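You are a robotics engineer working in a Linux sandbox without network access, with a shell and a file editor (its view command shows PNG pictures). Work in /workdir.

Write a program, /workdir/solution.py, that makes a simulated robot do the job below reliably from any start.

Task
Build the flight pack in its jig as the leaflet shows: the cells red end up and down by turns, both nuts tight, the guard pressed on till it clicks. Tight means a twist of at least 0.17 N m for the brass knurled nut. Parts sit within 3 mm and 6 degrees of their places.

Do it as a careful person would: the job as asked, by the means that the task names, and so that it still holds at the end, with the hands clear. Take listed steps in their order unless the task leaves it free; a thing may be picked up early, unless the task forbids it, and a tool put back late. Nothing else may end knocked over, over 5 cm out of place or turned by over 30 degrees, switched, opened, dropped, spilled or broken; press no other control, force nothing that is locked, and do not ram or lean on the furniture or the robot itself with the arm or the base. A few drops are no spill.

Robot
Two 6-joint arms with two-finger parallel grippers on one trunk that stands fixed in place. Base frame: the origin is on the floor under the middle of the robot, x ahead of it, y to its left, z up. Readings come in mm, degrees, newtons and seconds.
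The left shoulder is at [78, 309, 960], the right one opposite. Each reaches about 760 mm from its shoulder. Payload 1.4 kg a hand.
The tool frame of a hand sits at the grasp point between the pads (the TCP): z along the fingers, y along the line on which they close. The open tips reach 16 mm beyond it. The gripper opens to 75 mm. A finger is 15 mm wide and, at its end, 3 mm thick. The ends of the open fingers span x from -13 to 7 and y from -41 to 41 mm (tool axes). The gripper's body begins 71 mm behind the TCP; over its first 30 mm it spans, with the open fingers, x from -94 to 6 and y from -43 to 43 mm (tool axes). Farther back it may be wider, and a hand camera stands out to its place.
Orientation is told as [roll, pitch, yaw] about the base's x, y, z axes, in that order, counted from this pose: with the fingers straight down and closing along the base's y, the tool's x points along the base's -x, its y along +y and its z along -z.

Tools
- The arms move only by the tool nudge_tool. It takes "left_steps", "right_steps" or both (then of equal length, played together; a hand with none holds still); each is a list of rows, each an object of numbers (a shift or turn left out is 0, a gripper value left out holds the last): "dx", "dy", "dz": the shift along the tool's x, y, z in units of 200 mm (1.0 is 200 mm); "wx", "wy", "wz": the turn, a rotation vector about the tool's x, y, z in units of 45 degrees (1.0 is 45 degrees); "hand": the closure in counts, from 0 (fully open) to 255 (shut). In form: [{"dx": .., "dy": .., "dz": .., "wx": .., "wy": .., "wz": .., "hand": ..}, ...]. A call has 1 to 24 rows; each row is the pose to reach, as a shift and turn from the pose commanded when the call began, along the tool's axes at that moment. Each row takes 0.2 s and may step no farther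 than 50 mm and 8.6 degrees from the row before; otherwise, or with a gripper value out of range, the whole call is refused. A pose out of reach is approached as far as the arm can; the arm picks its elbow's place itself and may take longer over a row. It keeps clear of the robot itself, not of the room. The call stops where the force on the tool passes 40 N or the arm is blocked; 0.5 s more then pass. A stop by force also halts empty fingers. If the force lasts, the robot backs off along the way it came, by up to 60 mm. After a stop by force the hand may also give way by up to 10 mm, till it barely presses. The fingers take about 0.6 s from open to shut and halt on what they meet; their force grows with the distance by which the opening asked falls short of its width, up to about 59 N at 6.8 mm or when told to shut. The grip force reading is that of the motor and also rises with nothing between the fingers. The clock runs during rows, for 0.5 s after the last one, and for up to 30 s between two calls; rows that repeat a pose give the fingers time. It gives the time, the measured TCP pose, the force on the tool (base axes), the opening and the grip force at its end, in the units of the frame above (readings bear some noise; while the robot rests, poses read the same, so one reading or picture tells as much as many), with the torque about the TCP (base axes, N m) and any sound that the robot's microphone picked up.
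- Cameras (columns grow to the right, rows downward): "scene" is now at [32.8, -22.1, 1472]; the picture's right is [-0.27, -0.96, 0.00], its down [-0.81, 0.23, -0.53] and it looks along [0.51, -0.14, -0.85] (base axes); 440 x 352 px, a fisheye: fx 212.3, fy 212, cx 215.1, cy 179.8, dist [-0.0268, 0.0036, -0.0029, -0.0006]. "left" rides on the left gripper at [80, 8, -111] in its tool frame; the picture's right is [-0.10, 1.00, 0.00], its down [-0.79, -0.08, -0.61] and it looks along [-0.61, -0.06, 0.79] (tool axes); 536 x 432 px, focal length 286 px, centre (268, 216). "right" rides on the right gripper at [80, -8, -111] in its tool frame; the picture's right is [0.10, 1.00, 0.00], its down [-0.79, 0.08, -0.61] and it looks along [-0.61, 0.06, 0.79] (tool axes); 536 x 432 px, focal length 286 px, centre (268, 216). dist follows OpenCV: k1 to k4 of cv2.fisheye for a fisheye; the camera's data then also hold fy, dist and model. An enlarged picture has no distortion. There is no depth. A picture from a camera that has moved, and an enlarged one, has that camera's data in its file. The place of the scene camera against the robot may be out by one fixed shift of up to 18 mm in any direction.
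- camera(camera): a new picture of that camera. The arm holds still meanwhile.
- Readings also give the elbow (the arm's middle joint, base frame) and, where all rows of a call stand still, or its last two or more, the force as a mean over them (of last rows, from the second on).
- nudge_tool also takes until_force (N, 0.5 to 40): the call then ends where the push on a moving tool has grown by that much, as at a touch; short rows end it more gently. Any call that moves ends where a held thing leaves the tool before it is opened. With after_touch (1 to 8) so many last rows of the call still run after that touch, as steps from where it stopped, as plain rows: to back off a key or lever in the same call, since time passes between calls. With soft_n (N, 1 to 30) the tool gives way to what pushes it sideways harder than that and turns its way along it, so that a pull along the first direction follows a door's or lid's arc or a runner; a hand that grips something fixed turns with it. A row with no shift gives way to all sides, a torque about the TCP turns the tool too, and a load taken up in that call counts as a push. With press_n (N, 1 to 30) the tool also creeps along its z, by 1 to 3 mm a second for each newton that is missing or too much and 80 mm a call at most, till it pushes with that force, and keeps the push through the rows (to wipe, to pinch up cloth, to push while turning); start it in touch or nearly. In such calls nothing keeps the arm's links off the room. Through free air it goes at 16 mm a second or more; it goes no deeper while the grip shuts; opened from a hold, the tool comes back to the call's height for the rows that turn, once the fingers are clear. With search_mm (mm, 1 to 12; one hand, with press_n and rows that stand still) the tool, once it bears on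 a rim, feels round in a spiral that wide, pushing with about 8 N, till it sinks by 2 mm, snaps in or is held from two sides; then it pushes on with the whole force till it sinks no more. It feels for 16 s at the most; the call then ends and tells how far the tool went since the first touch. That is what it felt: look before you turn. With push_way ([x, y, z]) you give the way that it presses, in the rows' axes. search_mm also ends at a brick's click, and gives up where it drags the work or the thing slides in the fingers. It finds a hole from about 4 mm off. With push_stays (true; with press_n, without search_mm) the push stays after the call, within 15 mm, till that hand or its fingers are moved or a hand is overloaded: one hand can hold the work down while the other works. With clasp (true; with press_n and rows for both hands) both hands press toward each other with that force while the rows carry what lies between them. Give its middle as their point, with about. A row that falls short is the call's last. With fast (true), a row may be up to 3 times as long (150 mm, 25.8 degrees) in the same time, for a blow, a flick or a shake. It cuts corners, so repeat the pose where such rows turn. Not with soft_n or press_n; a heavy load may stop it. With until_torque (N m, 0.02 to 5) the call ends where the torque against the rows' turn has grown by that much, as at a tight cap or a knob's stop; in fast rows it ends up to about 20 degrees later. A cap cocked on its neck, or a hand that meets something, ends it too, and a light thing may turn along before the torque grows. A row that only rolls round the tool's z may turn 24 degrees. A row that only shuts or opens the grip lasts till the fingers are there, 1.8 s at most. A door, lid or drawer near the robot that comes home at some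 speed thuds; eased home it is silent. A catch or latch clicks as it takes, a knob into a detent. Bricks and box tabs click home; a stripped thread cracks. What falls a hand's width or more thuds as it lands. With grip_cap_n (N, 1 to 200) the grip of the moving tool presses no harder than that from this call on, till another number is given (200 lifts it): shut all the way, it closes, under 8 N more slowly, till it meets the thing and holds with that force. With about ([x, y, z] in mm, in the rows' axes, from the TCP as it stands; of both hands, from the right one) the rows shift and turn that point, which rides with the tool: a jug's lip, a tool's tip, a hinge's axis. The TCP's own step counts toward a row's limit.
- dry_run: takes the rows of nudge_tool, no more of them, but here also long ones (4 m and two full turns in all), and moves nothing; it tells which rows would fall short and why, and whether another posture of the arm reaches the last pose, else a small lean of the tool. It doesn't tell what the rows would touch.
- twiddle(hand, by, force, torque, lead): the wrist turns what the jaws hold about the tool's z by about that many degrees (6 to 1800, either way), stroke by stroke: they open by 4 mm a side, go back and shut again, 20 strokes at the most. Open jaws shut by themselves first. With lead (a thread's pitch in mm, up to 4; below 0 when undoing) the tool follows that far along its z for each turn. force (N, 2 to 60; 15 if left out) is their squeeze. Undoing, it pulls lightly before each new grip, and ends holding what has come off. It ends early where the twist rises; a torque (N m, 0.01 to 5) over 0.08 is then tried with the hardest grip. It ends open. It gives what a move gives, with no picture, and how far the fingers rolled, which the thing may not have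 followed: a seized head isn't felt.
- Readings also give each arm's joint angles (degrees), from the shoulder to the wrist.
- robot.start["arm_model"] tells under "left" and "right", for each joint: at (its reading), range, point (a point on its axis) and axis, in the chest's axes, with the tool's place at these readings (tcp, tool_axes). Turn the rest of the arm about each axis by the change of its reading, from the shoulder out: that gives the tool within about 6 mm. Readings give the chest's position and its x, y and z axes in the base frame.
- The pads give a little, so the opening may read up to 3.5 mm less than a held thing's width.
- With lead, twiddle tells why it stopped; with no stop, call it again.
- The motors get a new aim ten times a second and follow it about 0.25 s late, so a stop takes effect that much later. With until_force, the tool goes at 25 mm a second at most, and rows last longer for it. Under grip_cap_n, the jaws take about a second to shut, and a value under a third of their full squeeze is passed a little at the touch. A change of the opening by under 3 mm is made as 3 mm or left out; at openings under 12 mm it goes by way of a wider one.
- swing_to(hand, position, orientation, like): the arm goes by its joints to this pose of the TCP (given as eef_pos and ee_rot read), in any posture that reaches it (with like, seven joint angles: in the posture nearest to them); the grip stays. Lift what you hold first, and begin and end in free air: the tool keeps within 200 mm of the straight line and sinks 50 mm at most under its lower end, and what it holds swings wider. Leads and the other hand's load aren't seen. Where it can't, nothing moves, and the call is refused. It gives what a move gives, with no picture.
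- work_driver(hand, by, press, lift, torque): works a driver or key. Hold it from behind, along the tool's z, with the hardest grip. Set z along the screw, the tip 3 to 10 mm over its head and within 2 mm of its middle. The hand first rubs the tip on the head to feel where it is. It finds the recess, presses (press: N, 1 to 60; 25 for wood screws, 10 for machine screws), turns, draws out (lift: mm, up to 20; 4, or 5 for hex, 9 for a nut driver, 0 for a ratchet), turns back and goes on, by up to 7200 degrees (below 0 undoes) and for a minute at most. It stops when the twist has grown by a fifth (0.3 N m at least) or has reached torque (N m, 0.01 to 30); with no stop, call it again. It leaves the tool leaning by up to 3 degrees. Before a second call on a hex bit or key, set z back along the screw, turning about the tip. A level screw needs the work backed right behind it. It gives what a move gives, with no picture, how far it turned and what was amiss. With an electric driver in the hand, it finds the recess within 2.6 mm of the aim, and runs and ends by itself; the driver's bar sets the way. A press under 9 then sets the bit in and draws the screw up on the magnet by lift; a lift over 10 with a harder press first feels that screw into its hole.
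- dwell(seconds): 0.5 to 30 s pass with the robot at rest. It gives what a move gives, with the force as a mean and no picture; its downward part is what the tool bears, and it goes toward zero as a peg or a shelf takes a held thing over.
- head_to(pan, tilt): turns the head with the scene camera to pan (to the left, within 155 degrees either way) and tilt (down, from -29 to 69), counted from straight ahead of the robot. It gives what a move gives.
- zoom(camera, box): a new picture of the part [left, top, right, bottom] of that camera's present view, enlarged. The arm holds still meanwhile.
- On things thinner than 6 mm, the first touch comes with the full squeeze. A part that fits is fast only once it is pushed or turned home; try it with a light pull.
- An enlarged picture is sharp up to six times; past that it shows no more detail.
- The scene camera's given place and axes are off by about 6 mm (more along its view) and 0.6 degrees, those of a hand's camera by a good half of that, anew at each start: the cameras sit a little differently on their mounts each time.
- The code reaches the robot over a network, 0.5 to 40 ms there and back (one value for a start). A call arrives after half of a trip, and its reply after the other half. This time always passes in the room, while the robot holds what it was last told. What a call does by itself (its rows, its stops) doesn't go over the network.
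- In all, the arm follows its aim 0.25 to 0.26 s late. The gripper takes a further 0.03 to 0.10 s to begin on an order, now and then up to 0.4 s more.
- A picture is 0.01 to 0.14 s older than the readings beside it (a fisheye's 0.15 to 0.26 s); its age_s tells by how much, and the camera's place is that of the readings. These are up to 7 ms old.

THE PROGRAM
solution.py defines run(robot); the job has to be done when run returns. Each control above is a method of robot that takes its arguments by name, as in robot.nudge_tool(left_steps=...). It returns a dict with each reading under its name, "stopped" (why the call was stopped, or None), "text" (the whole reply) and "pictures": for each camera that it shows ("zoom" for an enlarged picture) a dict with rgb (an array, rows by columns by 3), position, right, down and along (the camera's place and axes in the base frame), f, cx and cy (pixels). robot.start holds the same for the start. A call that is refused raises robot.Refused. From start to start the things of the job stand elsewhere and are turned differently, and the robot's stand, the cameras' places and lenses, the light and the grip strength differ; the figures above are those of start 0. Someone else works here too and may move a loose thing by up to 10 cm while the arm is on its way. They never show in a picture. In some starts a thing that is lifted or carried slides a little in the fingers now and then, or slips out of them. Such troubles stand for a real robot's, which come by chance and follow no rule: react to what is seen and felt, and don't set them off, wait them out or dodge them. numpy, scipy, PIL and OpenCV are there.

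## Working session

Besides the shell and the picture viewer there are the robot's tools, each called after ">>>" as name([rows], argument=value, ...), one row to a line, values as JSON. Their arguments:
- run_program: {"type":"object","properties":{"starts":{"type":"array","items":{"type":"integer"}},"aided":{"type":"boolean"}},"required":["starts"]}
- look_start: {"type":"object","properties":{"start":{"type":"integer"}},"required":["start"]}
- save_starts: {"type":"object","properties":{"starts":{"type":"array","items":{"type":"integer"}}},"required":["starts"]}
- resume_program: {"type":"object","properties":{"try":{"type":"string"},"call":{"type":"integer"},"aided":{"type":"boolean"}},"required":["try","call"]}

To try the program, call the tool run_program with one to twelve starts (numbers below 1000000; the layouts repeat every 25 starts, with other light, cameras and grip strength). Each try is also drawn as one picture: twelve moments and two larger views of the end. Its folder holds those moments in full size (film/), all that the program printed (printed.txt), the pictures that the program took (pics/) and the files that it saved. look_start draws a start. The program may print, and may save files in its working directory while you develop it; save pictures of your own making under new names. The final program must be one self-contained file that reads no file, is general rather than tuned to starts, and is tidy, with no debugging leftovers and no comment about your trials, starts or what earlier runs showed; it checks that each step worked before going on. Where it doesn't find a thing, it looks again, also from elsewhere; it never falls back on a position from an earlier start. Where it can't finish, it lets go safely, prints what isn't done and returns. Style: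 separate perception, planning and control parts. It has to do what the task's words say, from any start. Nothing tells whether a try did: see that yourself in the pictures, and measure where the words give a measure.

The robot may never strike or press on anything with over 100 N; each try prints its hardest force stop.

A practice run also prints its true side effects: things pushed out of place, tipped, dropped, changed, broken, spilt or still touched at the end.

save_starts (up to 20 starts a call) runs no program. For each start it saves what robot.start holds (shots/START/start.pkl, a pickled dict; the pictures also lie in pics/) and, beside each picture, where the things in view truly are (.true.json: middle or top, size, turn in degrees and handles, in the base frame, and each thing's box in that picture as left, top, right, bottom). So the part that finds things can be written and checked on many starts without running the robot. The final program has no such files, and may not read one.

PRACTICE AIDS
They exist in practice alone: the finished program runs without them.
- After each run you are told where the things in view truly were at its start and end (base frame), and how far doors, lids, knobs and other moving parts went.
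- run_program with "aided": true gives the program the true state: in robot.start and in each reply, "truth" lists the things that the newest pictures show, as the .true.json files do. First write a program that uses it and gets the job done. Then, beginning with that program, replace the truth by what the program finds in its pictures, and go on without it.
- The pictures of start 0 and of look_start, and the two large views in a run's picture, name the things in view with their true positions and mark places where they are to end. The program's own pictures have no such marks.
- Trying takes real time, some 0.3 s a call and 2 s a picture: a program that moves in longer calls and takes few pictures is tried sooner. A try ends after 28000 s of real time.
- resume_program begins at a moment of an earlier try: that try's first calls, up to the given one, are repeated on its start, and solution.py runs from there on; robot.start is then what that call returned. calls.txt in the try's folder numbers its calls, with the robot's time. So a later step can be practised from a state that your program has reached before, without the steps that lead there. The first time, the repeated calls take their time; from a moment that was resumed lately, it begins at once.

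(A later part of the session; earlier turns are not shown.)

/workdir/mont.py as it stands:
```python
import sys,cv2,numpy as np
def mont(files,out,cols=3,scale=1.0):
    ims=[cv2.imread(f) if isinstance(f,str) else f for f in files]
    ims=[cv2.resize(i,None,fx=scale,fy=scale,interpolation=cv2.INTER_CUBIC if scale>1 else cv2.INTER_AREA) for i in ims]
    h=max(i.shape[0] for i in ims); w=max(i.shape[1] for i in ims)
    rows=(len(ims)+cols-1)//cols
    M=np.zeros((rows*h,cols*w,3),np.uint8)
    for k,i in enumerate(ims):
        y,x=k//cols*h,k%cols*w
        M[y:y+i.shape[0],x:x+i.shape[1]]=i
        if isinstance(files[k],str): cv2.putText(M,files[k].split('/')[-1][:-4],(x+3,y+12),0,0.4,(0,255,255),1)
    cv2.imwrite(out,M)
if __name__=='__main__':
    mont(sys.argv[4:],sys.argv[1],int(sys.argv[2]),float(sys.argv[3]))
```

```bash
cd /workdir; sed -n 60,330p src/g_scene.py; sed -n 300,440p src/i_plan.py
```

```text
            found.append(placed(level, slopes))
    return found + [placed(0)]


def variants(body):
    """Poses that could be taken for a body's own from afar."""
    if body.name in ('nut', 'guard'):
        turns = [rot(UP * yaw) @ resting(body.name, rest)[:3, :3]
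                 for rest in RESTS[body.name] for yaw in distinct_yaws(body.name, rest, 30)]
    else:
        flip = rot((np.pi, 0, 0) if body.name == 'cell' else (0, 0, np.pi))
        turns = [body.world[:3, :3], body.world[:3, :3] @ flip]
    return [pose(body.centre - axes @ body.shape.centre, axes) for axes in turns]


def looks_alike(body, place):
    """Whether a pose is turned much like a body's own, as far as its outline can tell."""
    turn = inverse(body.world) @ place
    if body.name == 'guard':
        return abs(turn[0, 0]) > np.cos(25 * DEG)
    period = 2 * np.pi / (SYMMETRY[body.name] or 360)
    return tilt_of(turn) < 25 * DEG and abs(wrap(yaw_of(turn), period)) < 25 * DEG


def rolled(body, quarters):
    """The pose of a body that is turned about its x by so many quarter turns, while its middle stays."""
    axes = body.world[:3, :3] @ rot((quarters * np.pi / 2, 0, 0))
    return pose(body.centre - axes @ body.shape.centre, axes)


def rolled_toward(body, way, choices=range(4)):
    """Of some quarter turns of a body about its x, the pose whose z points most nearly that way."""
    return max((rolled(body, quarters) for quarters in choices), key=lambda place: place[:3, 2] @ way)


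def hollowness(guard, quarters, view, bodies):
    """How much darker than its rim the middle of one of the guard's long faces is; NaN where it does not show."""
    axes, eye = rolled(guard, quarters)[:3, :3], view.camera.world[:3, 3]
    half = np.abs(axes.T @ guard.world[:3, :3]) @ (guard.shape.high - guard.shape.centre)
    x, y = np.linspace(-6, 6, 7), np.linspace(-2.5, 2.5, 5)
    strips = [box_points(x, y), *(box_points(x, [side * (half[1] - 1)]) for side in (-1, 1)),
              *(box_points([side * (half[0] - 1)], y) for side in (-1, 1))]
    light = []
    for strip in strips:
        points = guard.centre + np.c_[strip, np.full(len(strip), -half[2])] @ axes.T
        rays, pixels = unit(points - eye), view.project(points)
        clear = cast([body for body in bodies if body is not guard], eye, rays)[0] > ((points - eye) * rays).sum(1)
        shows = clear & view.inside(pixels, 0) & (rays @ axes[:, 2] > 0.2)
        red = view.sample(pixels[None])[0, shows, 0]
        light.append(np.log(np.median(red) + DARK) if shows.mean() > 0.5 else np.nan)
    rims = np.sort(light[1:])
    return rims[1] - light[0] if np.isfinite(rims[2]) else np.nan


def grounded(body):
    """The pose of a body that has sunk straight down and lies flat on the table."""
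    return perches(body, body.centre + UP * 500, [])[-1]


def is_propped(body, height=1.0):
    return body.centre[2] > apply(grounded(body), body.shape.centre)[2] + height


class Scene:
    """What is known of the things on the table, and the head camera that looks at them."""

    LIKELY, SURE = 0.25, 0.5

    def __init__(self, robot):
        self.robot = robot
        self.bodies, self.walls, self.leaflet, self.front = [], [], None, None
        self.lens = self.head = self.camera = self.jig = self.rack = None
        self.stale = False

    def named(self, name):
        return [body for body in self.bodies if body.name == name]

    def loose(self, name=None):
        return [body for body in self.bodies
                if body.parent is None and body.name in STOCK and name in (None, body.name)]

    def lacks(self, name):
        return len(self.named(name)) < STOCK[name]

    def is_on_table(self, place):
        return not self.walls or (place[0, 3] > self.front - 10
                                  and all((inverse(wall) @ place)[0, 3] < 10 for wall in self.walls))

    def base_for(self, slot):
        """The frame that a slot is given in; the shell's place in the jig stands in for the shell till it is there."""
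        if slot is SHELL_SLOT:
            return self.jig
        seated = [shell for shell in self.named('shell') if shell.parent is self.jig]
        return seated[0] if seated else Frame(SHELL_SLOT.local, self.jig)

    def aim_head(self, pan, tilt):
        self.robot.head_to(pan=pan, tilt=tilt)
        self.robot.dwell(seconds=1)
        self.lens = self.robot.camera(camera='scene')['pictures']['scene']
        given = camera_pose(self.lens)
        self.head = Frame(pose(given[:3, 3]))
        self.camera = Frame(pose(axes=given[:3, :3]), self.head)

    def view(self, points, least=74):
        """An enlarged picture from the head that holds these points."""
        pixels = fisheye_pixels(self.lens, apply(inverse(self.camera.world), points))
        box = zoom_box(pixels, self.lens['rgb'].shape[1::-1], least)
        return View(self.robot.zoom(camera='scene', box=box)['pictures']['zoom'], self.camera)

    def close_view(self, body):
        return self.view(np.vstack([body.outline + shift for shift in box_points((-15, 15), (-15, 15), [0])]))

    def overview(self):
        """A map from enlarged pictures of the whole table."""
        return Map([self.view(np.array(box_points((340, 740), (y - 170, y + 170), [TABLE_Z])))
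                    for y in (-330, 0, 330)])

    def settle(self, body, views, freedom, hiding=()):
        """Fits one body to the views and tells how well it is borne out, from 0 to 1."""
        bodies, parent = [*(b for b in self.bodies if b is not body), *hiding, body], body.parent
        stand = Frame(pose(body.centre, rot(UP * yaw_of(body.world))))
        body.attach(stand)
        fit = Fit(views, [body], bodies, {stand: freedom}).coarse(14).refine(8, 5, 3, 2)
        body.attach(parent)
        share, count = fit.support(body)
        return share * min(1, count / 20) * agreement(body, views, bodies)

    def runs_into_fixture(self, body):
        """Whether a body would share its room with the jig, the rack, the stand or the pack."""
        fixed = [other for other in self.bodies if other.name not in STOCK or other.parent is not None]
        return any(body.shape.clearance(apply(inverse(body.world), other.skin)) < -4 for other in fixed)

    def best_of(self, name, places, views, hiding=(), guided=False):
        """The body of that kind that the views bear out best near one of the places, and how well."""
        best, free = (0.0, None), name in STOCK and not guided
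        for place in places:
            body = Body(name, SHAPES[name], place)
            seeing = [view for view in views if view.inside(view.project(body.centre), 0)] or views
            for body.local in perches(body, seeing[0].camera.world[:3, 3], self.bodies) if free else [place]:
                propped = free and (is_propped(body) or name == 'board')
                quality = self.settle(body, views, GUIDED if guided else PROPPED if propped else FLAT, hiding)
                quality *= 0.88 if propped else 1
                quality *= 0.4 if free and self.runs_into_fixture(body) else 1
                quality *= 1 if body.world[2, 2] > 0.7 or name == 'cell' else 0.92
                if quality > best[0]:
                    best = (quality, Body(name, body.shape, body.local))
        return best

    def review(self, part, views, hiding):
        """Turns a part another way round if close views bear that out much better."""
        self.bodies.remove(part)
        own = self.best_of(part.name, [part.world], views, hiding)[0]
        places = [place for place in variants(part) if not looks_alike(part, place)]
        quality, rival = self.best_of(part.name, places, views, hiding)
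        self.bodies.append(part)
        if quality > max(1.35 * own, 0.15) and not looks_alike(part, rival.local):
            part.local = rival.local
            raise Surprise(f'the {part.name} lies another way round than it seemed')

    def rough_finds(self, name, chart, hiding=()):
        """Bodies of that kind that a map suggests, with how well they are borne out."""
        found = []
        for rest in RESTS.get(name, [UPRIGHT])[:2 if name in ('nut', 'guard') else 3]:
            yaws = distinct_yaws(name, rest, 5 if SHAPES[name].high[0] > 30 else 12)
            candidates = chart.candidates(SHAPES[name], resting(name, rest), yaws, 3)
            found += [self.best_of(name, [place], chart.views, hiding)
                      for score, place in candidates if score > 0.7 * candidates[0][0] and self.is_on_table(place)]
            if name == 'shell' and any(quality > self.SURE for quality, _ in found):
                break
        return sorted((find for find in found if find[0] > 0.08), key=lambda find: -find[0])

    def find(self, name, chart, hints=(), hiding=()):
        """Adds the best supported new part of that kind, if any; the head looks closely at each likely place."""
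        best = (self.LIKELY, None)
        for place in hints:
            views = [self.close_view(Body(name, SHAPES[name], place))]
            best = max(best, self.best_of(name, [place], views, guided=True), key=lambda find: find[0])
        tried = []
        for _, body in self.rough_finds(name, chart, hiding) if best[0] < self.SURE else []:
            if len(tried) < 3 and all(np.linalg.norm(body.centre - centre) > 8 for centre in tried):
                tried.append(body.centre)
                views = chart.views if hiding else [self.close_view(body)]
                best = max(best, self.best_of(name, variants(body), views, hiding), key=lambda find: find[0])
                if best[0] > self.SURE:
                    break
        if best[1] is not None:
            self.bodies.append(best[1])
            chart.explain([best[1]])
        return best[1]

    def fill_rack(self, views):
        """A cell for each hole of the rack that shows one, the right way up."""
        cells = [Body('cell', SHAPES['cell'], self.rack.world @ pose((x, y, 4))) for x, y in RACK_HOLES]
        self.bodies += cells
        scores = {}
        for cell in cells:
            options = [cell.local @ resting('cell', rest) for rest in (UPRIGHT, OVER)]
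            both = []
            for cell.local in options:
                both.append(agreement(cell, views, self.bodies))
            cell.local, scores[cell] = options[int(np.argmax(both))], max(both)
            if scores[cell] < 0.3:
                self.bodies.remove(cell)
        while len(self.named('cell')) > STOCK['cell']:
            self.bodies.remove(min(self.loose('cell'), key=scores.get))

    def take_stock(self, chart, slot=None):
        """Finds all loose parts anew, also in the slot at hand; one that the head cannot see keeps its place."""
        before = self.loose()
        self.bodies = [body for body in self.bodies if body not in before]
        self.fill_rack(chart.views)
        chart.explain(self.bodies)
        for name in STOCK:
            hints = []
            if slot is not None and slot.name == name:
                place = self.base_for(slot).world @ slot.local
                hints = [shifted(place, UP * height) for height in (0, slot.entry / 2, slot.entry)]
            while self.lacks(name) and self.find(name, chart, hints):
                hints = []
        for body in before:
            if self.lacks(body.name) and self.is_hidden(body) and (slot is None or slot.name != body.name):
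                self.bodies.append(body)
        for guard in self.loose('guard'):  # its mouth cannot be made out from afar
            guard.local = rolled_toward(guard, next((old.world[:3, 2] for old in before if old.name == 'guard'), UP))
        for board in self.loose('board'):
            others = [body for body in self.bodies if body is not board]
            places = perches(board, self.camera.world[:3, 3], others)
            if board.local[2, 3] < TABLE_Z + 30:
                board.local = next(place for place in places if place[2, 3] < TABLE_Z + 30)
        self.stale = False

    def is_hidden(self, body):
        eye = self.camera.world[:3, 3]
        rays = body.skin - eye
        return np.mean(cast(self.bodies, eye, unit(rays))[0] < np.linalg.norm(rays, axis=1) - 5) > 0.5

    def survey(self, pan, tilt):
        """Finds the fixtures, the parts and the edges of the room, and corrects the head camera's height and tilt."""
        self.aim_head(pan, tilt)
        self.bodies, chart = [], self.overview()
        for name in ('jig', 'rack', 'stand'):
            found = [body for quality, body in self.rough_finds(name, chart)[:1] if quality > self.LIKELY]
            self.bodies += found
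            chart.explain(found)
        if not (self.named('jig') and self.named('rack')):
            raise Trouble('the jig or the rack was not found')
        self.jig, self.rack = self.bodies[:2]
        self.take_stock(chart)
        self.adjust(chart.views)
        self.find_room(chart)

    def adjust(self, views):
        free = {self.head: spread((0.01, 0.01, 12), (0.6, 0.6, 0.01))}
        for body in self.bodies:
            if body.name == 'cell' and body.lies_on(self.rack):
                body.attach(self.rack)
            else:
                free[body] = lying_spread((PROPPED if is_propped(body) else FLAT) * (3, 3, 1, 1, 1, 1), body.world)
        Fit(views, self.bodies, self.bodies, free).refine(5, 3, 2, 2)
        for cell in self.named('cell'):
            cell.attach(None)

    def find_room(self, chart):
        """The walls of the corner and the leaflet show as dark lines where they meet the table."""
        jig = self.jig.world[:3, 3]
        self.walls = [chart.dark_line(jig, way * DEG, np.arange(280, 500, 2.5), 260, [0], [way * 6.5])
                      for way in (-45, 45)]
        foot = chart.dark_line(jig, 0, np.arange(90, 240, 2.0), 430, np.arange(-6, 6.1) * DEG, np.arange(-40, 41, 10))
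        self.leaflet = Body('leaflet', SHAPES['leaflet'], foot @ flat_pose(0, 0, 0, -90 * DEG))
        self.front = chart.front_edge(jig)
                reach = reach_costs(arm, pull.tools()[[0, -1]], LIFT, around).max()
                pull.cost = onward + 0.6 * reach + crowding + 2 * angle + abs(turn) / 40
                options.append(pull)
    for pull in sorted(options, key=lambda pull: pull.cost)[:300]:
        tools = pull.tools()
        descent = [with_part.gripper(shifted(tools[0], UP * height), 0) for height in (0, LIFT / 2, LIFT)]
        if np.isfinite(pull.cost) and min(descent) > 2 and min(around.gripper(tool, 0) for tool in tools[::2]) > 3:
            return pull
    return None


def plan_put_down(arm, scene, random):
    """A near, free place on the table that suits the grip on a held part, and the opening to let go of it with."""
    part, options = arm.held, []
    for stop in table_stops(scene, part, 300, random):
        places = stop.place @ spins(part.name)
        costs = reach_costs(arm, places @ inverse(part.local), LIFT, stop.around)
        costs += np.linalg.norm(stop.place[:3, 3] - part.centre) / 100
        options.append((costs.min(), places[costs.argmin()], stop.around))
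    for cost, place, around in sorted(options, key=lambda option: option[0]):
        if np.isfinite(cost) and around.gripper(place @ inverse(part.local), arm.opening + 14) > 3:
            return place, arm.opening + 14
    raise Trouble(f'no place to put the {part.name} down')


class Planner:
    """Chooses the next move toward filling a slot: the part itself, a new grasp on it, or something in its way."""

    FAIR_COST = 9.0

    def __init__(self, scene, arms):
        self.scene, self.arms = scene, arms
        self.random = np.random.default_rng(0)
        self.doubts = {name: np.zeros((len(arms), len(grasps.holds))) for name, grasps in GRASPS.items()}

    def distrust(self, plan):
        """Makes grasps like one that failed dearer, and more so each time."""
        if isinstance(plan, Pull):
            return
        holds = GRASPS[plan.part.name].holds
        apart = ((holds - holds[plan.grasp])[:, :3] ** 2 / (0.15, 0.15, 0.15, 400)).sum((1, 2))
        doubts = self.doubts[plan.part.name][self.arms.index(plan.arm)]
        doubts += np.exp(-apart) * min(1 + doubts[plan.grasp], 4)

    def source(self, part):
        return Stop(part.name, part.world, clear_rise(self.scene, part), Surroundings(self.scene, [part]))

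    def goal(self, part, slot):
        place = self.scene.base_for(slot).world @ slot.local
        return Stop(part.name, place, slot.rise, Surroundings(self.scene, [part]), 1.5)

    def by_table(self, part, source, goal, limit=np.inf):
        stops = table_stops(self.scene, part, 250, self.random)
        return plan_by_way_of(self.arms, source, stops, goal, self.doubts[part.name], limit)

    def aside(self, part):
        """A move that takes a part out of the way, to where it will be easy to fetch."""
        source = self.source(part)
        plan = self.by_table(part, source, self.goal(part, next(slot for slot in SLOTS if slot.name == part.name)))
        for stop in table_stops(self.scene, part, 40, self.random) if plan is None else []:
            plan = plan or plan_transfer(self.arms, source, stop, self.doubts[part.name])
        if plan:
            plan.part = part
        return plan

    def onward(self, parts, slot):
        """The cheapest move that brings one of the parts to the slot, or nearer to it."""
        best, limit = None, np.inf
        ends = {part: (self.source(part), self.goal(part, slot)) for part in parts}
        for part in parts:
            plan = plan_transfer(self.arms, *ends[part], self.doubts[part.name], limit)
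            if plan:
                plan.part, plan.slot, best, limit = part, slot, plan, plan.cost
        for part in sorted(parts, key=lambda part: -part.world[2, 2] * slot.local[2, 2])[:3]:
            plan = self.by_table(part, *ends[part], limit) if limit > self.FAIR_COST else None
            if plan:
                plan.part, best, limit = part, plan, plan.cost
        if limit > self.FAIR_COST + 3 and slot.name in ('spacer', 'cover') and not is_propped(parts[0]):
            pull = plan_pull(self.arms, parts[0], self.scene, ends[parts[0]][1])
            best = pull if pull and pull.cost < limit + 3 else best
        return best

    def next_move(self, slot):
        loose, parts = self.scene.loose(), self.scene.loose(slot.name)
        if not parts:
            raise Trouble(f'no {slot.name} was found')
        parts = [part for part in parts if part.lies_on(self.scene.jig)] or parts
        for body in loose:
            if body not in parts and any(body.lies_on(under) for under in [self.scene.jig, *parts]):
                plan = self.aside(body)
                if plan:
                    return plan
        plan = self.onward(parts, slot)
        gaps = {body: np.linalg.norm(body.skin[::7, None] - parts[0].skin[::7], axis=-1).min()
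                for body in loose if body not in parts and plan is None}
        for body in sorted(gaps, key=gaps.get):
            plan = plan or (self.aside(body) if gaps[body] < Surroundings.FAR else None)
        if plan is None:
            raise Trouble(f'no way to move the {slot.name}')
        return plan


class Effort:
    """How a nut is turned: the squeeze (N), the twist that ends a stroke (N m), the turn per row and per stroke."""

    def __init__(self, squeeze, twist, step, span):
        self.squeeze, self.twist, self.step, self.span = squeeze, twist, step, span


RUN_DOWN = Effort(30, 0.27, 8 * DEG, 170 * DEG)
TIGHTEN = Effort(100, 0.4, 4 * DEG, 85 * DEG)


class Stroke:
    """The turn that an arm gives a nut on its post with one grip, clockwise from above."""

    OPENING, STEP = 44.0, 5 * DEG
    HOLDS = Grasps(([(0, 0, 14, 0)], {0: 23}, range(-55, 56, 5))).holds

    def __init__(self, arm, nut, hold, start, span):
        self.arm, self.nut, self.hold, self.start, self.span = arm, nut, hold, start, span

    def tool(self, angle, lift=0.0):
        return flat_pose(*(self.nut.world[:3, 3] + UP * lift), self.start - angle) @ self.hold

    def way_forward(self, effort):
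        """Postures that turn the nut and lead it down a little."""
        end = min(self.span, effort.span)
        angles = np.linspace(0, end, int(end / effort.step) + 2)
        return [self.arm.posture_for(self.tool(angle, -1.5)) for angle in angles[1:]]

    def way_back(self, start):
        """Postures that take the open fingers back in an arch, well above the cover."""
        arch = [(start * (1 - share), 10 * np.sin(np.pi * share) ** 0.7) for share in np.linspace(0.05, 0.95, 13)]
        return [self.arm.posture_for(self.tool(angle, lift)) for angle, lift in [*arch, (0, 0)]]

    def turned(self):
        """How far the hand has turned since the stroke's start."""
        return wrap(self.start - yaw_of(self.arm.tool.world @ inverse(self.hold)) - self.span / 2) + self.span / 2
```

```bash
cd /workdir; sed 's/046_/055_/' /tmp/pol.py > /tmp/pol55.py; timeout 200 python3 /tmp/pol55.py; ls runs | tail -20; cat flip_test.py | tail -70; nproc
```

```text
runs/055_start75 150 636_zoom.png 633_zoom.png 0.264 633_zoom.png
runs/055_start76 133 542_zoom.png 539_zoom.png 0.269 539_zoom.png
runs/055_start78 188 798_zoom.png 795_zoom.png 0.272 795_zoom.png
runs/055_start80 166 586_zoom.png 557_zoom.png 0.259 582_zoom.png
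runs/055_start81 155 534_zoom.png 531_zoom.png 0.257 531_zoom.png
runs/055_start83 140 519_zoom.png 493_zoom.png 0.271 515_zoom.png
runs/055_start86 124 487_zoom.png 464_zoom.png 0.271 464_zoom.png
runs/055_start89 163 693_zoom.png 690_zoom.png 0.278 690_zoom.png
runs/055_start91 143 582_zoom.png 525_zoom.png 0.26 579_zoom.png
runs/055_start93 176 696_zoom.png 684_zoom.png 0.267 693_zoom.png
runs/055_start96 181 765_zoom.png 691_zoom.png 0.298 759_zoom.png
runs/055_start98 470 744_zoom.png 741_zoom.png 0.269 741_zoom.png
054_start38
054_start47
054_start52
054_start69
055_start75
055_start76
055_start78
055_start80
055_start81
055_start83
055_start86
055_start89
055_start91
055_start93
055_start96
055_start98
056_start1
056_start11
056_start16
056_start8
import sys; sys.path.insert(0,'/workdir')
from harness import *
CASES={1:('guard',[E.OVER]),11:('guard',[E.SIDEWAYS]),8:('nut',[E.OVER,E.SIDEWAYS]),16:('nut',[E.OVER,E.OVER])}
def mess(J,name,rest):
    rnd=np.random.default_rng(5); arms=J.hands.arms; R=E.resting(name,rest)
    def step(slot):
        parts=J.scene.loose(name)
        def like(place): return abs(place[2,2]-R[2,2])<0.3 and (name=='nut' or abs(abs(place[2,0])-abs(R[2,0]))<0.3)
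        def away(place): return like(place) and (name=='nut' or rest!=E.SIDEWAYS or place[0,2]<-0.8)
        part=min(parts,key=lambda p:round(p.world[2,2]))
        if away(part.world): return part
        done=away if like(part.world) else like
        src=J.planner.source(part); goals=[s for s in E.table_stops(J.scene,part,400,rnd) if done(s.place) and abs(s.place[1,3]-J.scene.jig.centre[1])<300]
        plans=[p for p in (E.plan_transfer(arms,src,g) for g in goals[:40]) if p]
        if not plans:
            goals.sort(key=lambda g:-np.isfinite(g.least_costs(arms)).sum())
            plans=[p for p in (J.planner.by_table(part,src,g) for g in goals[:4]) if p]
        plan=min(plans,key=lambda p:p.cost); plan.part=part; log('MESS',brief(part),desc(plan),'t%d'%(E.tilt_of(plan.place)/E.DEG))
        J.transfer(plan)
    part=J.insist(E.GUARD_SLOT if name=='guard' else E.NUT_SLOTS[1],step)
    log('MESSED',brief(part),true_of(J.robot,part))
    part.local=E.flat_pose(*part.centre[:2],E.TABLE_Z,E.yaw_of(part.world))
    J.scene.stale=True
    return part
def run(robot):
    name,rests=CASES[start_number(robot)]
    robot=Robot(robot); trace(robot,True)
    def say(*a): print(*a); log('## PRINT',*a)
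    E.print=say
    old=E.Arm.nudge
    def nudge(self,rows,**k):
        if time.time()-T0>1200: raise Abort
        return old(self,rows,**k)
    E.Arm.nudge=nudge
    board=E.PLATE_SLOTS[1]; board.local=E.pose((0,0,54.8)); board.entry=93-54.8; board.rise=board.entry+18
    E.GUARD_SLOT.local=E.pose((E.CONNECTOR_X,0,66.8))
    J=E.Job(robot)
    try:
        J.prepare(); J.insist(E.SHELL_SLOT,J.fill)
        if name=='guard':
            J.insist(board,J.fill); mess(J,name,rests[0])
            for arm in J.hands.arms: arm.clicks=0
            oldp=E.Hands.press_till_click
            def press(self,arm,seat):
                oldp(self,arm,seat); print('pressed, clicks',arm.clicks,'height %.1f'%seat.height); arm.clicks=1
            E.Hands.press_till_click=press
            J.insist(E.GUARD_SLOT,J.fill)
        else:
            for slot,rest in zip(E.NUT_SLOTS,rests):
                part=mess(J,name,rest); where=part.centre; loose=E.Scene.loose
                onward=E.Planner.onward
                def only(self,parts,slot):
                    if len(parts)>1: parts=[max(parts,key=lambda p:np.linalg.norm(p.centre-other))]
                    return onward(self,parts,slot)
                others=[p for p in J.scene.loose(name) if p is not part]; other=others[0].centre if others else None
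                E.Planner.onward=only; J.insist(slot,J.fill); E.Planner.onward=onward; print('nut on',robot.n)
        for arm in J.hands.arms: J.hands.back_off(arm)
    except E.Trouble as t: print('Stopped',t)
    except Abort: print('aborted')
    except Exception: print(traceback.format_exc())
    robot.camera(camera='scene'); print('calls',robot.n,'real %d'%(time.time()-T0))
2
```

View /tmp/pol.png

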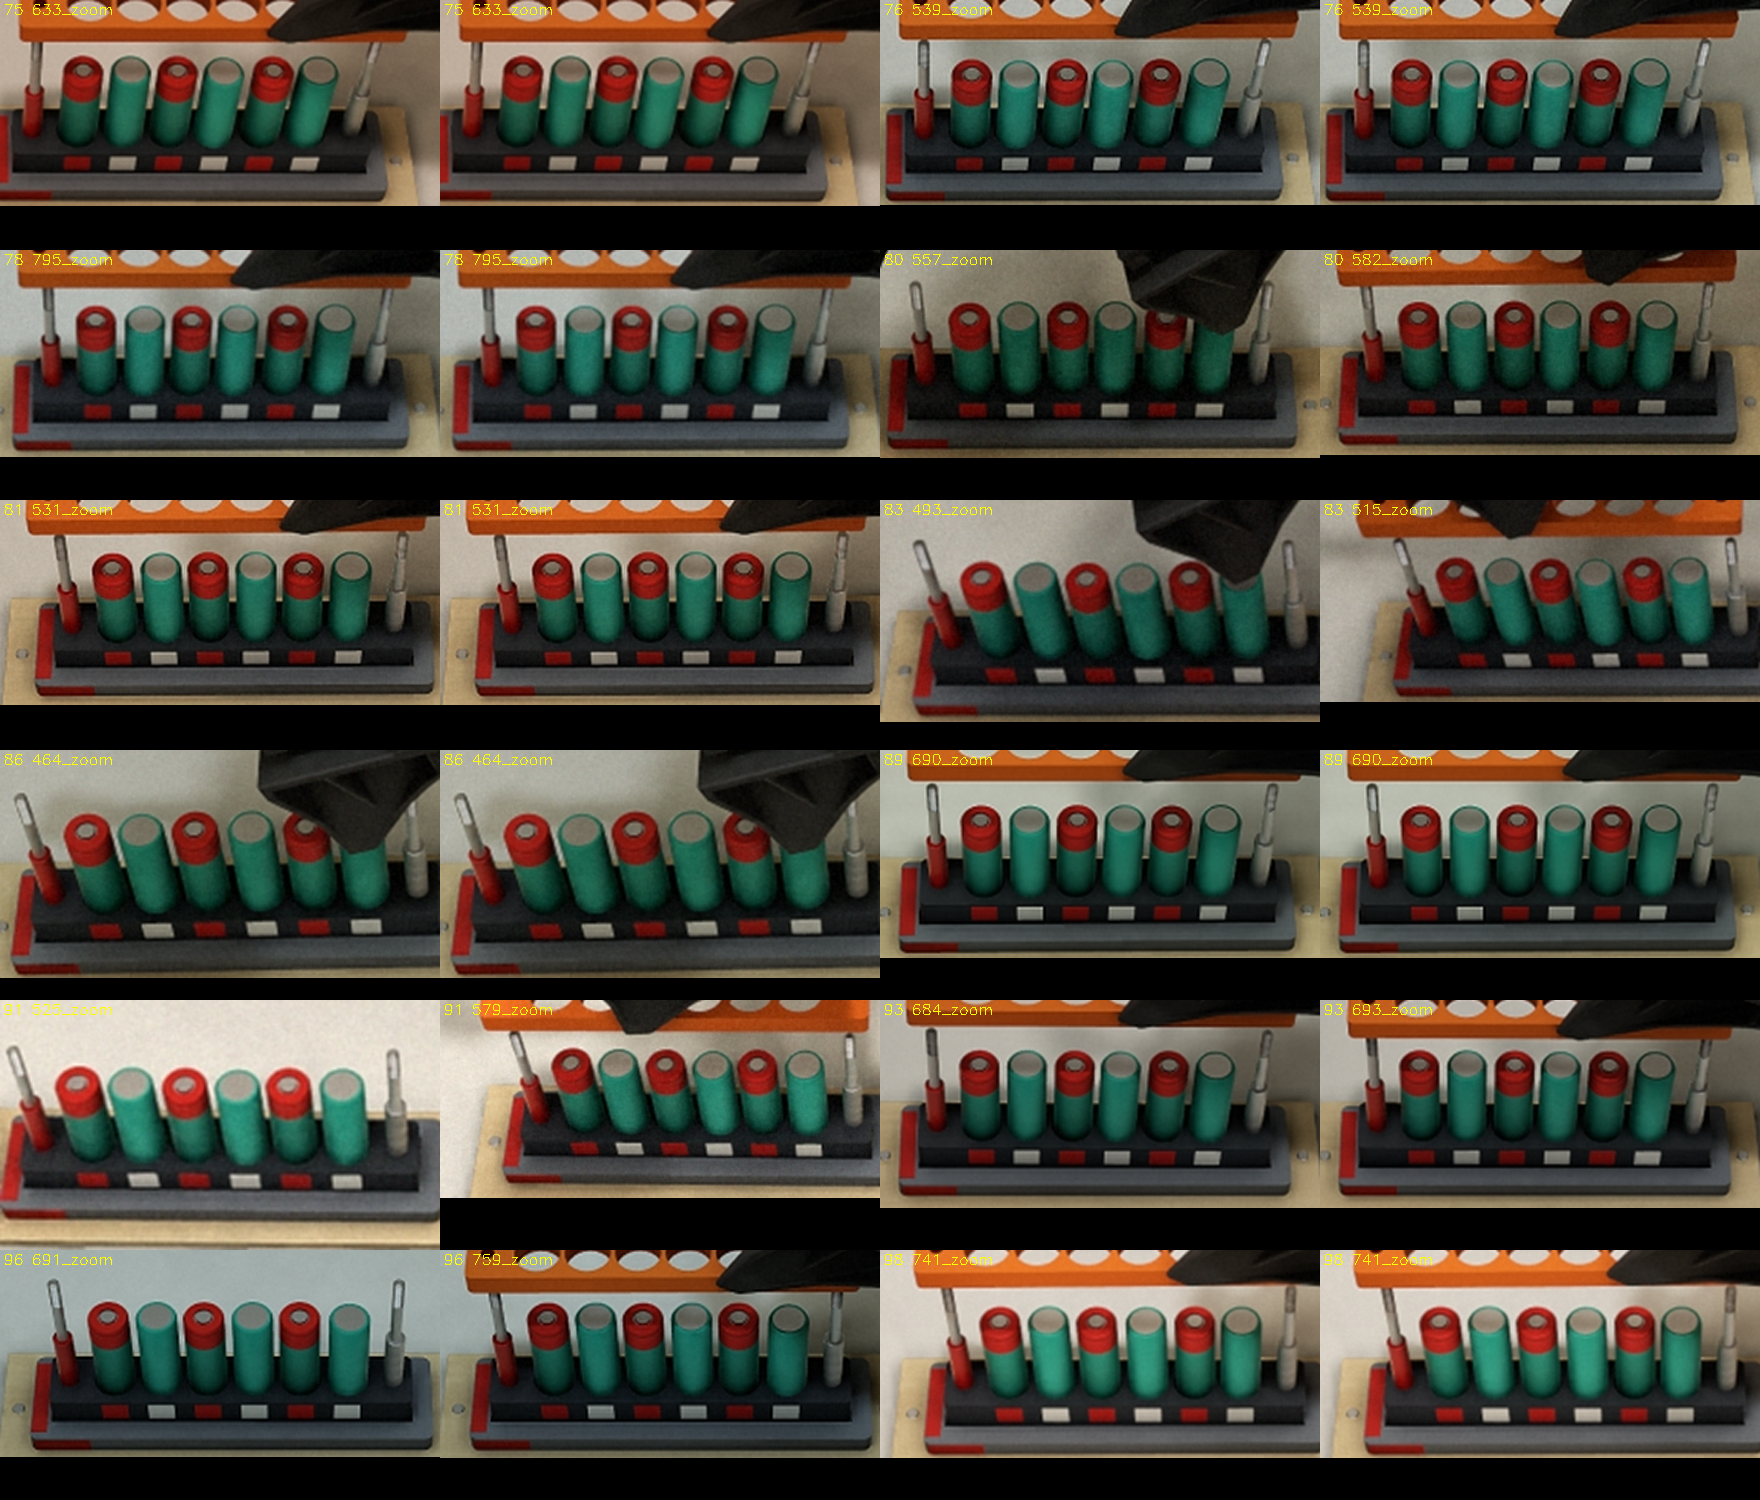

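```bash
cd /workdir; ls runs/056_start1 runs/056_start11; for s in 1 11; do echo == $s; cat runs/056_start$s/printed.txt | head -40; done; grep -n "def best_of" -A3 src/g_scene.py; cat build.py; sed -n 1,194p src/i_plan.py
```

```text
runs/056_start1:
calls.txt
ck_0028.pkl
ck_0099.pkl
ck_0251.pkl
ck_0258.pkl
ck_0298.pkl
ck_0302.pkl
ck_0319.pkl
film
film.png
moves.pkl
o0032.jpg
o0034.jpg
o0037.jpg
o0040.jpg
o0044.jpg
o0048.jpg
o0052.jpg
o0056.jpg
o0060.jpg
o0064.jpg
o0068.jpg
o0072.jpg
o0076.jpg
o0080.jpg
o0084.jpg
o0089.jpg
o0093.jpg
o0099.jpg
o0104.jpg
o0107.jpg
o0111.jpg
o0114.jpg
o0118.jpg
o0122.jpg
o0125.jpg
o0128.jpg
o0131.jpg
o0134.jpg
o0137.jpg
o0144.jpg
o0149.jpg
o0158.jpg
o0162.jpg
o0165.jpg
o0169.jpg
o0174.jpg
o0178.jpg
o0188.jpg
o0195.jpg
o0198.jpg
o0205.jpg
o0211.jpg
o0215.jpg
o0220.jpg
o0224.jpg
o0235.jpg
o0258.jpg
o0265.jpg
o0269.jpg
o0272.jpg
o0275.jpg
o0279.jpg
o0284.jpg
o0288.jpg
o0298.jpg
o0326.jpg
o0329.jpg
o0332.jpg
o0336.jpg
o0342.jpg
o0346.jpg
o0350.jpg
o0354.jpg
o0358.jpg
o0362.jpg
o0366.jpg
o0370.jpg
o0374.jpg
o0378.jpg
o0382.jpg
o0386.jpg
o0390.jpg
o0394.jpg
o0398.jpg
o0402.jpg
o0406.jpg
o0410.jpg
o0414.jpg
o0418.jpg
o0422.jpg
o0426.jpg
o0430.jpg
o0434.jpg
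o0438.jpg
o0442.jpg
o0446.jpg
o0450.jpg
o0454.jpg
o0458.jpg
o0462.jpg
o0466.jpg
o0470.jpg
o0474.jpg
o0478.jpg
o0482.jpg
o0486.jpg
o0490.jpg
o0494.jpg
o0498.jpg
o0502.jpg
o0506.jpg
o0512.jpg
o0517.jpg
o0522.jpg
o0527.jpg
o0531.jpg
o0535.jpg
o0545.jpg
pics
printed.txt
revi0155.pkl
revi0185.pkl
revi0192.pkl
revi0232.pkl
revi0255.pkl
revi0262.pkl
revi0295.pkl
revi0302.pkl
revi0306.pkl
revi0323.pkl
revi0542.pkl
solution.py
stock0016.pkl
stock0251.pkl
stock0559.pkl
trace.txt

runs/056_start11:
calls.txt
ck_0028.pkl
ck_0067.pkl
ck_0289.pkl
ck_0488.pkl
ck_0494.pkl
film
film.png
moves.pkl
o0034.jpg
o0037.jpg
o0039.jpg
o0042.jpg
o0045.jpg
o0048.jpg
o0051.jpg
o0055.jpg
o0058.jpg
o0061.jpg
o0067.jpg
o0074.jpg
o0078.jpg
o0084.jpg
o0088.jpg
o0092.jpg
o0095.jpg
o0098.jpg
o0101.jpg
o0104.jpg
o0107.jpg
o0110.jpg
o0113.jpg
o0116.jpg
o0123.jpg
o0128.jpg
o0152.jpg
o0155.jpg
o0159.jpg
o0163.jpg
o0168.jpg
o0172.jpg
o0182.jpg
o0190.jpg
o0193.jpg
o0200.jpg
o0207.jpg
o0211.jpg
o0216.jpg
o0222.jpg
o0234.jpg
o0243.jpg
o0247.jpg
o0250.jpg
o0254.jpg
o0259.jpg
o0263.jpg
o0273.jpg
o0296.jpg
o0300.jpg
o0303.jpg
o0307.jpg
o0311.jpg
o0315.jpg
o0319.jpg
o0323.jpg
o0327.jpg
o0331.jpg
o0335.jpg
o0339.jpg
o0343.jpg
o0347.jpg
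o0351.jpg
o0355.jpg
o0359.jpg
o0363.jpg
o0367.jpg
o0371.jpg
o0375.jpg
o0379.jpg
o0383.jpg
o0387.jpg
o0391.jpg
o0395.jpg
o0399.jpg
o0403.jpg
o0407.jpg
o0411.jpg
o0415.jpg
o0419.jpg
o0423.jpg
o0427.jpg
o0431.jpg
o0435.jpg
o0439.jpg
o0445.jpg
o0449.jpg
o0453.jpg
o0494.jpg
o0503.jpg
o0506.jpg
o0509.jpg
o0513.jpg
o0517.jpg
o0521.jpg
o0525.jpg
o0529.jpg
o0533.jpg
o0537.jpg
o0541.jpg
o0545.jpg
o0549.jpg
o0553.jpg
o0557.jpg
o0561.jpg
o0565.jpg
o0569.jpg
obse0152.pkl
obse0155.pkl
obse0159.pkl
obse0216.pkl
obse0222.pkl
obse0263.pkl
obse0300.pkl
obse0303.pkl
obse0509.pkl
pics
printed.txt
revi0149.pkl
revi0179.pkl
revi0187.pkl
revi0231.pkl
revi0240.pkl
revi0270.pkl
revi0293.pkl
revi0460.pkl
revi0491.pkl
revi0500.pkl
solution.py
stock0016.pkl
stock0145.pkl
stock0289.pkl
stock0476.pkl
trace.txt
== 1
guard: the guard lies another way round than it seemed
guard: the guard lies another way round than it seemed
guard: the guard lies another way round than it seemed
guard: the guard does not enter its seat
guard: no place to put the guard down
guard: no place to put the guard down
guard: no place to put the guard down
aborted
calls 568 real 1204
== 11
guard: the guard does not enter its seat
guard: the guard lies another way round than it seemed
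guard: the guard lies another way round than it seemed
aborted
calls 570 real 1201
192:    def best_of(self, name, places, views, hiding=(), guided=False):
193-        """The body of that kind that the views bear out best near one of the places, and how well."""
194-        best, free = (0.0, None), name in STOCK and not guided
195-        for place in places:
import glob
parts=[open(f).read().strip('\n') for f in sorted(glob.glob('/workdir/src/*.py'))]
open('/workdir/final.py','w').write('\n\n\n'.join(parts)+'\n')
TIP = np.array([0.0, 0.0, 10.0])
TIP_CORNERS = np.array([[6.2, 0, 16], [-5.8, 0, 16], [-26.5, 0, -12.8]])
FULL_OPENING = 75.0
LEAST_ROOM = 5 * DEG
LEAST_GAP = 1.2
LIFT = 30.0
REGRASP_COST = 3.0


class Surroundings:
    """Tells how far the gripper and what it holds stay from the things on the table and from the room."""

    FAR, WRIST_RADIUS = 40.0, 58.0
    FINGERS = FINGER_HULLS[1]
    FINGER_CORNERS = np.vstack([hull.corners for hull in FINGERS])
    PALM_CORNERS = np.vstack([hull.corners for hull in PALM_HULLS])

    def __init__(self, scene, without=()):
        bodies = [body for body in [*scene.bodies, scene.leaflet] if body not in without]
        self.points = np.vstack([body.skin for body in bodies]).T.astype(np.float32, order='C')
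        self.walls = np.array([-inverse(wall)[0] for wall in scene.walls])

    def near(self, frame, low, high):
        """The points near a box, in its frame."""
        back = inverse(frame).astype(np.float32)
        local = back[:3, :3] @ self.points + back[:3, 3:]
        return local[:, ((local > low[:, None] - self.FAR) & (local < high[:, None] + self.FAR)).all(0)].T

    def from_walls(self, points):
        return (points @ self.walls[:, :3].T + self.walls[:, 3]).min()

    def wrist(self, arm, q):
        """How far the wrist stays from the walls in one or many postures."""
        spots = arm.kin.outermost(q) + arm.errors.base_shift
        return (spots @ self.walls[:, :3].T + self.walls[:, 3]).min(-1) - self.WRIST_RADIUS

    def from_hulls(self, hulls, points):
        return min((hull.planes[:, :3] @ points.T + hull.planes[:, 3:]).max(0).min(initial=self.FAR) for hull in hulls)

    def gripper(self, tool, opening, extra=np.zeros((0, 3))):
        """Extra points count as things too; the bulky parts behind the fingers are given a wider berth."""
        local = np.vstack([self.near(tool, np.array([-100, -66, -200]), np.array([100, 66, 16])),
                           apply(inverse(tool), extra)])
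        folded = np.c_[local[:, 0], np.abs(local[:, 1]) - opening / 2, local[:, 2]]
        fingers = self.FINGER_CORNERS + (0, opening / 2, 0)
        bulk = apply(tool, np.vstack([self.PALM_CORNERS, fingers[16:], fingers[16:] * (1, -1, 1)]))
        tips = apply(tool, np.vstack([fingers[:8], fingers[:8] * (1, -1, 1)]))
        bulk_gap = min(self.from_hulls(PALM_HULLS, local), bulk[:, 2].min() - TABLE_Z, self.from_walls(bulk))
        return min(self.from_hulls(self.FINGERS, folded), self.from_walls(tips), bulk_gap - 4)

    def part(self, shape, place):
        gap = shape.clearance(self.near(place, shape.low, shape.high), self.FAR)
        return min(gap, self.from_walls(apply(place, shape.corners)))

    def travel(self, tool, opening, held):
        """Clearance in free flight, where the table counts as well."""
        gap = min(self.gripper(tool, opening), lowest_corner(tool, TIP_CORNERS) - TABLE_Z)
        if held is not None:
            place = tool @ held.local
            gap = min(gap, self.part(held.shape, place), apply(place, held.shape.corners)[:, 2].min() - TABLE_Z)
        return gap


def lowest_corner(poses, corners):
    return poses[..., 2, 3] + (poses[..., 2, :3] @ corners.T).min(-1)


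class Grasps:
    """The ways to hold a kind of part: tool poses in its frame, its width between the fingers, and a cost."""

    def __init__(self, *groups):
        """A group gives the spots where the fingertips go with their costs, the width for each way of closing, and
        the leans."""
        rows = []
        for spots, turns, leans in groups:
            for (*point, cost), (turn, width), lean in itertools.product(spots, turns.items(), leans):
                axes = rot(UP * turn * DEG) @ rot((0, lean * DEG, 0)) @ FINGERS_DOWN
                rows.append((pose(point - axes @ TIP, axes), width, cost))
        self.holds, self.widths, self.costs = map(np.array, zip(*rows))


def bar_spots(heights):
    return [(x, 0, z, (x / 45) ** 2 + cost) for x in (-72, *range(-60, 61, 15), 72) for z, cost in heights.items()]


SOME_LEAN, ANY_LEAN = range(-50, 51, 5), range(-180, 180, 5)
FLAT_BAR_GRASPS = Grasps((bar_spots({7.8: 0, 9.6: 0.3, 11.5: 1.5}), {0: 27, 180: 27}, SOME_LEAN))
GRASPS = dict(
    shell=Grasps((bar_spots({18.5: 0, 21: 0.3})[2:-2], {0: 27, 180: 27}, SOME_LEAN),
                 ([(x, 0, 42, 12) for x in POSTS], {90: 8.9, 270: 8.9}, range(-130, 131, 10))),
    spacer=FLAT_BAR_GRASPS, cover=FLAT_BAR_GRASPS,
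    board=Grasps(([(CONNECTOR_X, 0, 12.6, 0)], {0: 13.2, 90: 21, 180: 13.2, 270: 21}, SOME_LEAN)),
    cell=Grasps(([(0, 0, 53, 0), (0, 0, 12, 0), (0, 0, 58, 0.5), (0, 0, 7, 0.5)], {0: 18}, ANY_LEAN)),
    nut=Grasps(([(0, 0, 9.5, 0), (0, 0, 11, 0.2), (0, 0, 3.2, 3)], {0: 22.6}, ANY_LEAN)),
    guard=Grasps(([(0, 0, 9, 0), (0, 0, 11, 0.2), (0, 0, 4, 2)], {0: 13.2, 90: 20.8, 180: 13.2, 270: 20.8}, ANY_LEAN),
                 (box_points([0], (-3.4, 3.4), (4, 10.1), [2]), {90: 20.8, 270: 20.8}, ANY_LEAN)))


@cache
def spins(name, round_count=36):
    """The turns about its own z that leave a kind of part looking the same."""
    count = SYMMETRY[name] or round_count
    return np.array([flat_pose(0, 0, 0, 2 * np.pi * k / count) for k in range(count)])


def reach_costs(arm, tools, rise, around):
    """Infinite where the arm cannot hold the tool so; low for an upright hand, far from joint limits and walls."""
    costs = np.full(tools.shape[:-2], np.inf)
    sound = (tools[..., 2, 2] < -0.4) & (np.abs(tools[..., 2, 1]) < 0.2)
    sound[sound] = ((lowest_corner(tools[sound], TIP_CORNERS) > TABLE_Z + 0.9)
                    & (lowest_corner(tools[sound], Surroundings.PALM_CORNERS) > TABLE_Z + 5))
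    tools = tools[sound]
    lean = np.arccos(np.minimum(-tools[:, 2, 2], 1)) / (42 * DEG)
    tools[:, :3, 3] -= arm.errors.base_shift
    q, room = arm.kin.solve(tools)
    tools[:, 2, 3] += rise
    room, gap = np.minimum(room, arm.kin.solve(tools)[1]), around.wrist(arm, q)
    cost = (3 * np.maximum(0, 1 - room / (20 * DEG)) ** 2 + 5 * np.maximum(0, 1 - gap / 40) ** 2
            + lean ** 4 + 0.5 * lean ** 2)
    costs[sound] = np.where((room > LEAST_ROOM) & (gap > 14), cost, np.inf)
    return costs


class Stop:
    """A place where a part is taken or left, how far the hand must rise over it, and how much its costs weigh."""

    GRAZES = [(0, 1.2), (9, 1.0), (14, 4.0)]  # what it costs if the gripping fingers still graze something that high

    def __init__(self, name, place, rise, around, weight=1.0):
        self.name, self.place, self.rise, self.around, self.weight = name, place, rise, around, weight
        self.itself = apply(place, SHAPES[name].skin)
        self.crowdings, self.reach = {}, {}

    def tools(self, picks=slice(None)):
        return (self.place @ spins(self.name))[None] @ GRASPS[self.name].holds[picks, None]

    def reach_costs(self, arm):
        if arm not in self.reach:
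            self.reach[arm] = self.weight * reach_costs(arm, self.tools(), self.rise, self.around)
        return self.reach[arm]

    def crowding(self, grasp, spin):
        """The cost of the gripper's nearness to things on its way down, and the opening that gives the most room."""
        if (grasp, spin) not in self.crowdings:
            tool, width = self.tools([grasp])[0, spin], GRASPS[self.name].widths[grasp]
            shut, options = self.around.gripper(tool, width) + 2, []
            for play in (9.0, 6.0, 3.5):
                gap = min(play, shut)
                for height in np.linspace(0, self.rise, 4):
                    if gap >= LEAST_GAP:
                        gap = min(gap, self.around.gripper(shifted(tool, UP * height), width + 2 * play, self.itself))
                options.append((gap, width + 2 * play))
                if gap >= min(0.7 * play, shut) or gap < -7:
                    break
            gap, opening = max(options)
            cost = 2.5 * max(0, 1 - gap / 6) ** 2 if gap >= LEAST_GAP else np.inf
            for height, charge in self.GRAZES if gap >= LEAST_GAP and shut < 2.8 else []:
                cost += charge * (self.around.gripper(shifted(tool, UP * height), width) < 0.8)
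            self.crowdings[grasp, spin] = cost, opening
        return self.crowdings[grasp, spin]

    def best_spin(self, arm, grasp):
        """The cheapest of the part's like-looking turns for a grasp: cost, tool pose and opening."""
        best, costs = (np.inf, None, None), self.reach_costs(arm)[grasp]
        for spin in np.argsort(costs):
            if costs[spin] >= best[0]:
                break
            crowding, opening = self.crowding(grasp, spin)
            cost = costs[spin] + self.weight * crowding
            if cost < best[0]:
                best = (cost, self.tools([grasp])[0, spin], opening)
        return best

    def least_costs(self, arms):
        """For each arm and grasp, the cost as far as reach alone tells."""
        return np.array([self.reach_costs(arm).min(1) for arm in arms])

    def full_costs(self, arms):
        return np.array([[self.best_spin(arm, k)[0] for k in range(len(GRASPS[self.name].holds))] for arm in arms])


class Transfer:
    """One arm takes a part with one grasp and leaves it elsewhere."""

    def __init__(self, arm, grasp, cost, source, target):
        self.arm, self.grasp, self.cost, self.source, self.target = arm, grasp, cost, source, target
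        self.part = self.slot = None
        self.width = GRASPS[target.name].widths[grasp]
        _, take_tool, self.take_opening = source.best_spin(arm, grasp)
        _, leave_tool, self.leave_opening = target.best_spin(arm, grasp)
        self.hold = inverse(source.place) @ take_tool
        self.place = leave_tool @ inverse(self.hold)
```

```bash
cd /workdir; grep -v -i "nudge\|trim\|observe" runs/056_start1/trace.txt | sed -n '1,400p' | cut -c1-220 | grep -i -n "mess\|review\|print\|plan\|next_move\|mouth\|locate\|stock\|surpr\|troub" | head -70
```

```text
1:take_stock [9-16 t17] 16 ['shell[388, -336, 786] y-89 t0', 'board[622, -297, 750] y-30 t0', 'spacer[455, -319, 745] y-90 t0', 'cover[398, -90, 745] y-68 t0', 'nut[413, 181, 747] y0 t0', 'nut[428, 61, 747] y0 t0', 'guard[
7:next_move [28-28 t59] shell[390, -335, 786] y-90 t0 -> r 1.6 (l15 y89 rm18 op18) (l15 y89 rm12 op18) x15 real 86
8:locate [30-32 t67] shell[390, -335, 787] y-90 t0 T[388, -329, 786] y-90 t0
17:next_move [99-99 t121] board[625, -296, 750] y-30 t0 -> r 9.4 (l45 y59 rm6 op12) (l45 y0 rm38 op18) x26 real 201
18:locate [101-104 t132] board[626, -296, 750] y-30 t0 T[623, -288, 750] y-31 t0
28:MESS guard[450, 281, 747] y97 t0 VIA [371.0 263.0] l 17.1 (l50 y-82 rm19 op18) (l-39 y84 rm39 op18) x0 t90
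29:review 155 guard[450, 281, 747] y97 t0 ['0.25 t0', '0.17 t90'] T[446, 288, 747] y-82 t0
30:locate [153-158 t211] guard[450, 281, 747] y98 t0 T[446, 288, 747] y-82 t0
33:review 185 guard[372, 269, 750] y-149 t89 ['0.24 t90', '0.21 t0'] T[367, 277, 750] y-132 t90
34:locate [183-188 t246] guard[372, 270, 750] y-78 t89 T[367, 277, 750] y-132 t90
36:MESS guard[372, 270, 750] y-78 t89 VIA [399.0 -242.0] l 7.2 (l-40 y-95 rm39 op12) (l49 y-66 rm20 op18) x0 t179
37:review 192 guard[372, 270, 750] y-78 t89 ['0.38 t89', '0.26 t0'] T[367, 277, 750] y-132 t90
38:locate [190-195 t260] guard[372, 270, 750] y118 t90 T[367, 277, 750] y-132 t90
41:review 232 guard[398, -239, 747] y112 t179 ['0.25 t179', '0.11 t0'] T[396, -231, 747] y-67 t180
42:locate [230-235 t306] guard[398, -236, 747] y112 t179 T[396, -231, 747] y-67 t180
44:MESSED guard[398, -236, 747] y112 t179 T[396, -231, 747] y-67 t180
47:take_stock [243-251 t324] 16 ['spacer[458, -318, 745] y89 t0', 'cover[401, -88, 745] y-68 t0', 'nut[432, 65, 747] y0 t0', 'nut[417, 187, 747] y0 t0', 'guard[399, -238, 747] y114 t0'] TRUTH [('shell', [526, -71, 792], -90
50:next_move [251-251 t324] guard[399, -238, 747] y114 t0 -> r 1.3 (l19 y24 rm48 op17) (l20 y0 rm19 op17) x0 real 507
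51:review 255 guard[399, -238, 747] y114 t0 ['0.45 t0', '0.19 t89'] T[396, -231, 747] y-67 t180
52:locate [253-258] RAISED Surprise('the guard lies another way round than it seemed')
53:grasp [251-258] RAISED Surprise('the guard lies another way round than it seemed')
54:## PRINT guard: the guard lies another way round than it seemed
56:next_move [258-258 t339] guard[398, -238, 747] y113 t178 VIA [392.0 -415.0] r 15.2 (l49 y-66 rm20 op18) (l-40 y-92 rm24 op18) x0 real 527
57:review 262 guard[398, -238, 747] y113 t178 ['0.35 t179', '0.19 t0'] T[396, -231, 747] y-67 t180
58:locate [260-265 t351] guard[398, -236, 747] y113 t180 T[396, -231, 747] y-67 t180
61:review 295 guard[390, -405, 750] y144 t90 ['0.32 t90', '0.24 t0'] T[388, -397, 750] y-92 t90
62:locate [293-298 t388] guard[390, -404, 750] y-55 t89 T[388, -397, 750] y-92 t90
65:next_move [298-298 t388] guard[390, -404, 750] y-55 t89 -> r 5.1 (l49 y-92 rm22 op18) (l-40 y-90 rm19 op18) x0 real 622
66:review 302 guard[390, -416, 747] y87 t90 ['0.25 t90', '0.48 t90'] T[388, -397, 750] y-92 t90
67:locate [300-302] RAISED Surprise('the guard lies another way round than it seemed')
68:grasp [298-302] RAISED Surprise('the guard lies another way round than it seemed')
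69:## PRINT guard: the guard lies another way round than it seemed
71:next_move [302-302 t399] guard[390, -416, 747] y87 t90 VIA [485.0 -468.0] r 14.2 (l0 y-2 rm36 op17) (l0 y65 rm23 op17) x0 real 636
72:review 306 guard[390, -407, 750] y-80 t89 ['0.20 t89', '0.62 t89'] T[388, -397, 750] y-92 t90
73:locate [304-306] RAISED Surprise('the guard lies another way round than it seemed')
74:grasp [302-306] RAISED Surprise('the guard lies another way round than it seemed')
75:## PRINT guard: the guard lies another way round than it seemed
81:next_move [319-319 t446] guard[390, -407, 750] y-80 t89 -> r 6.9 (l-34 y-91 rm28 op18) (l55 y89 rm23 op18) x0 real 712
82:review 323 guard[390, -407, 750] y-80 t89 ['0.26 t89', '0.27 t90'] T[388, -397, 750] y-92 t90
83:locate [321-326 t454] guard[390, -404, 750] y153 t90 T[388, -397, 750] y-92 t90
104:engage [343-507] RAISED Trouble('the guard does not enter its seat')
105:## PRINT guard: the guard does not enter its seat
107:back_off [507-512] RAISED Trouble('no place to put the guard down')
108:regroup [507-512] RAISED Trouble('no place to put the guard down')
109:## PRINT guard: no place to put the guard down
111:back_off [512-517] RAISED Trouble('no place to put the guard down')
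112:regroup [512-517] RAISED Trouble('no place to put the guard down')
113:## PRINT guard: no place to put the guard down
115:back_off [517-522] RAISED Trouble('no place to put the guard down')
116:regroup [517-522] RAISED Trouble('no place to put the guard down')
117:## PRINT guard: no place to put the guard down
120:review 542 guard[391, -223, 750] y33 t89 ['0.37 t89', '0.36 t89'] T[389, -216, 750] y89 t90
121:locate [540-545 t627] guard[392, -223, 750] y-52 t89 T[389, -216, 750] y89 t90
124:take_stock [551-559 t638] 16 ['spacer[458, -318, 745] y89 t0', 'cover[408, -88, 745] y-68 t0', 'nut[417, 187, 747] y0 t0', 'nut[432, 65, 747] y0 t0', 'guard[392, -223, 750] y71 t89'] TRUTH [('shell', [526, -70, 792], -90
```

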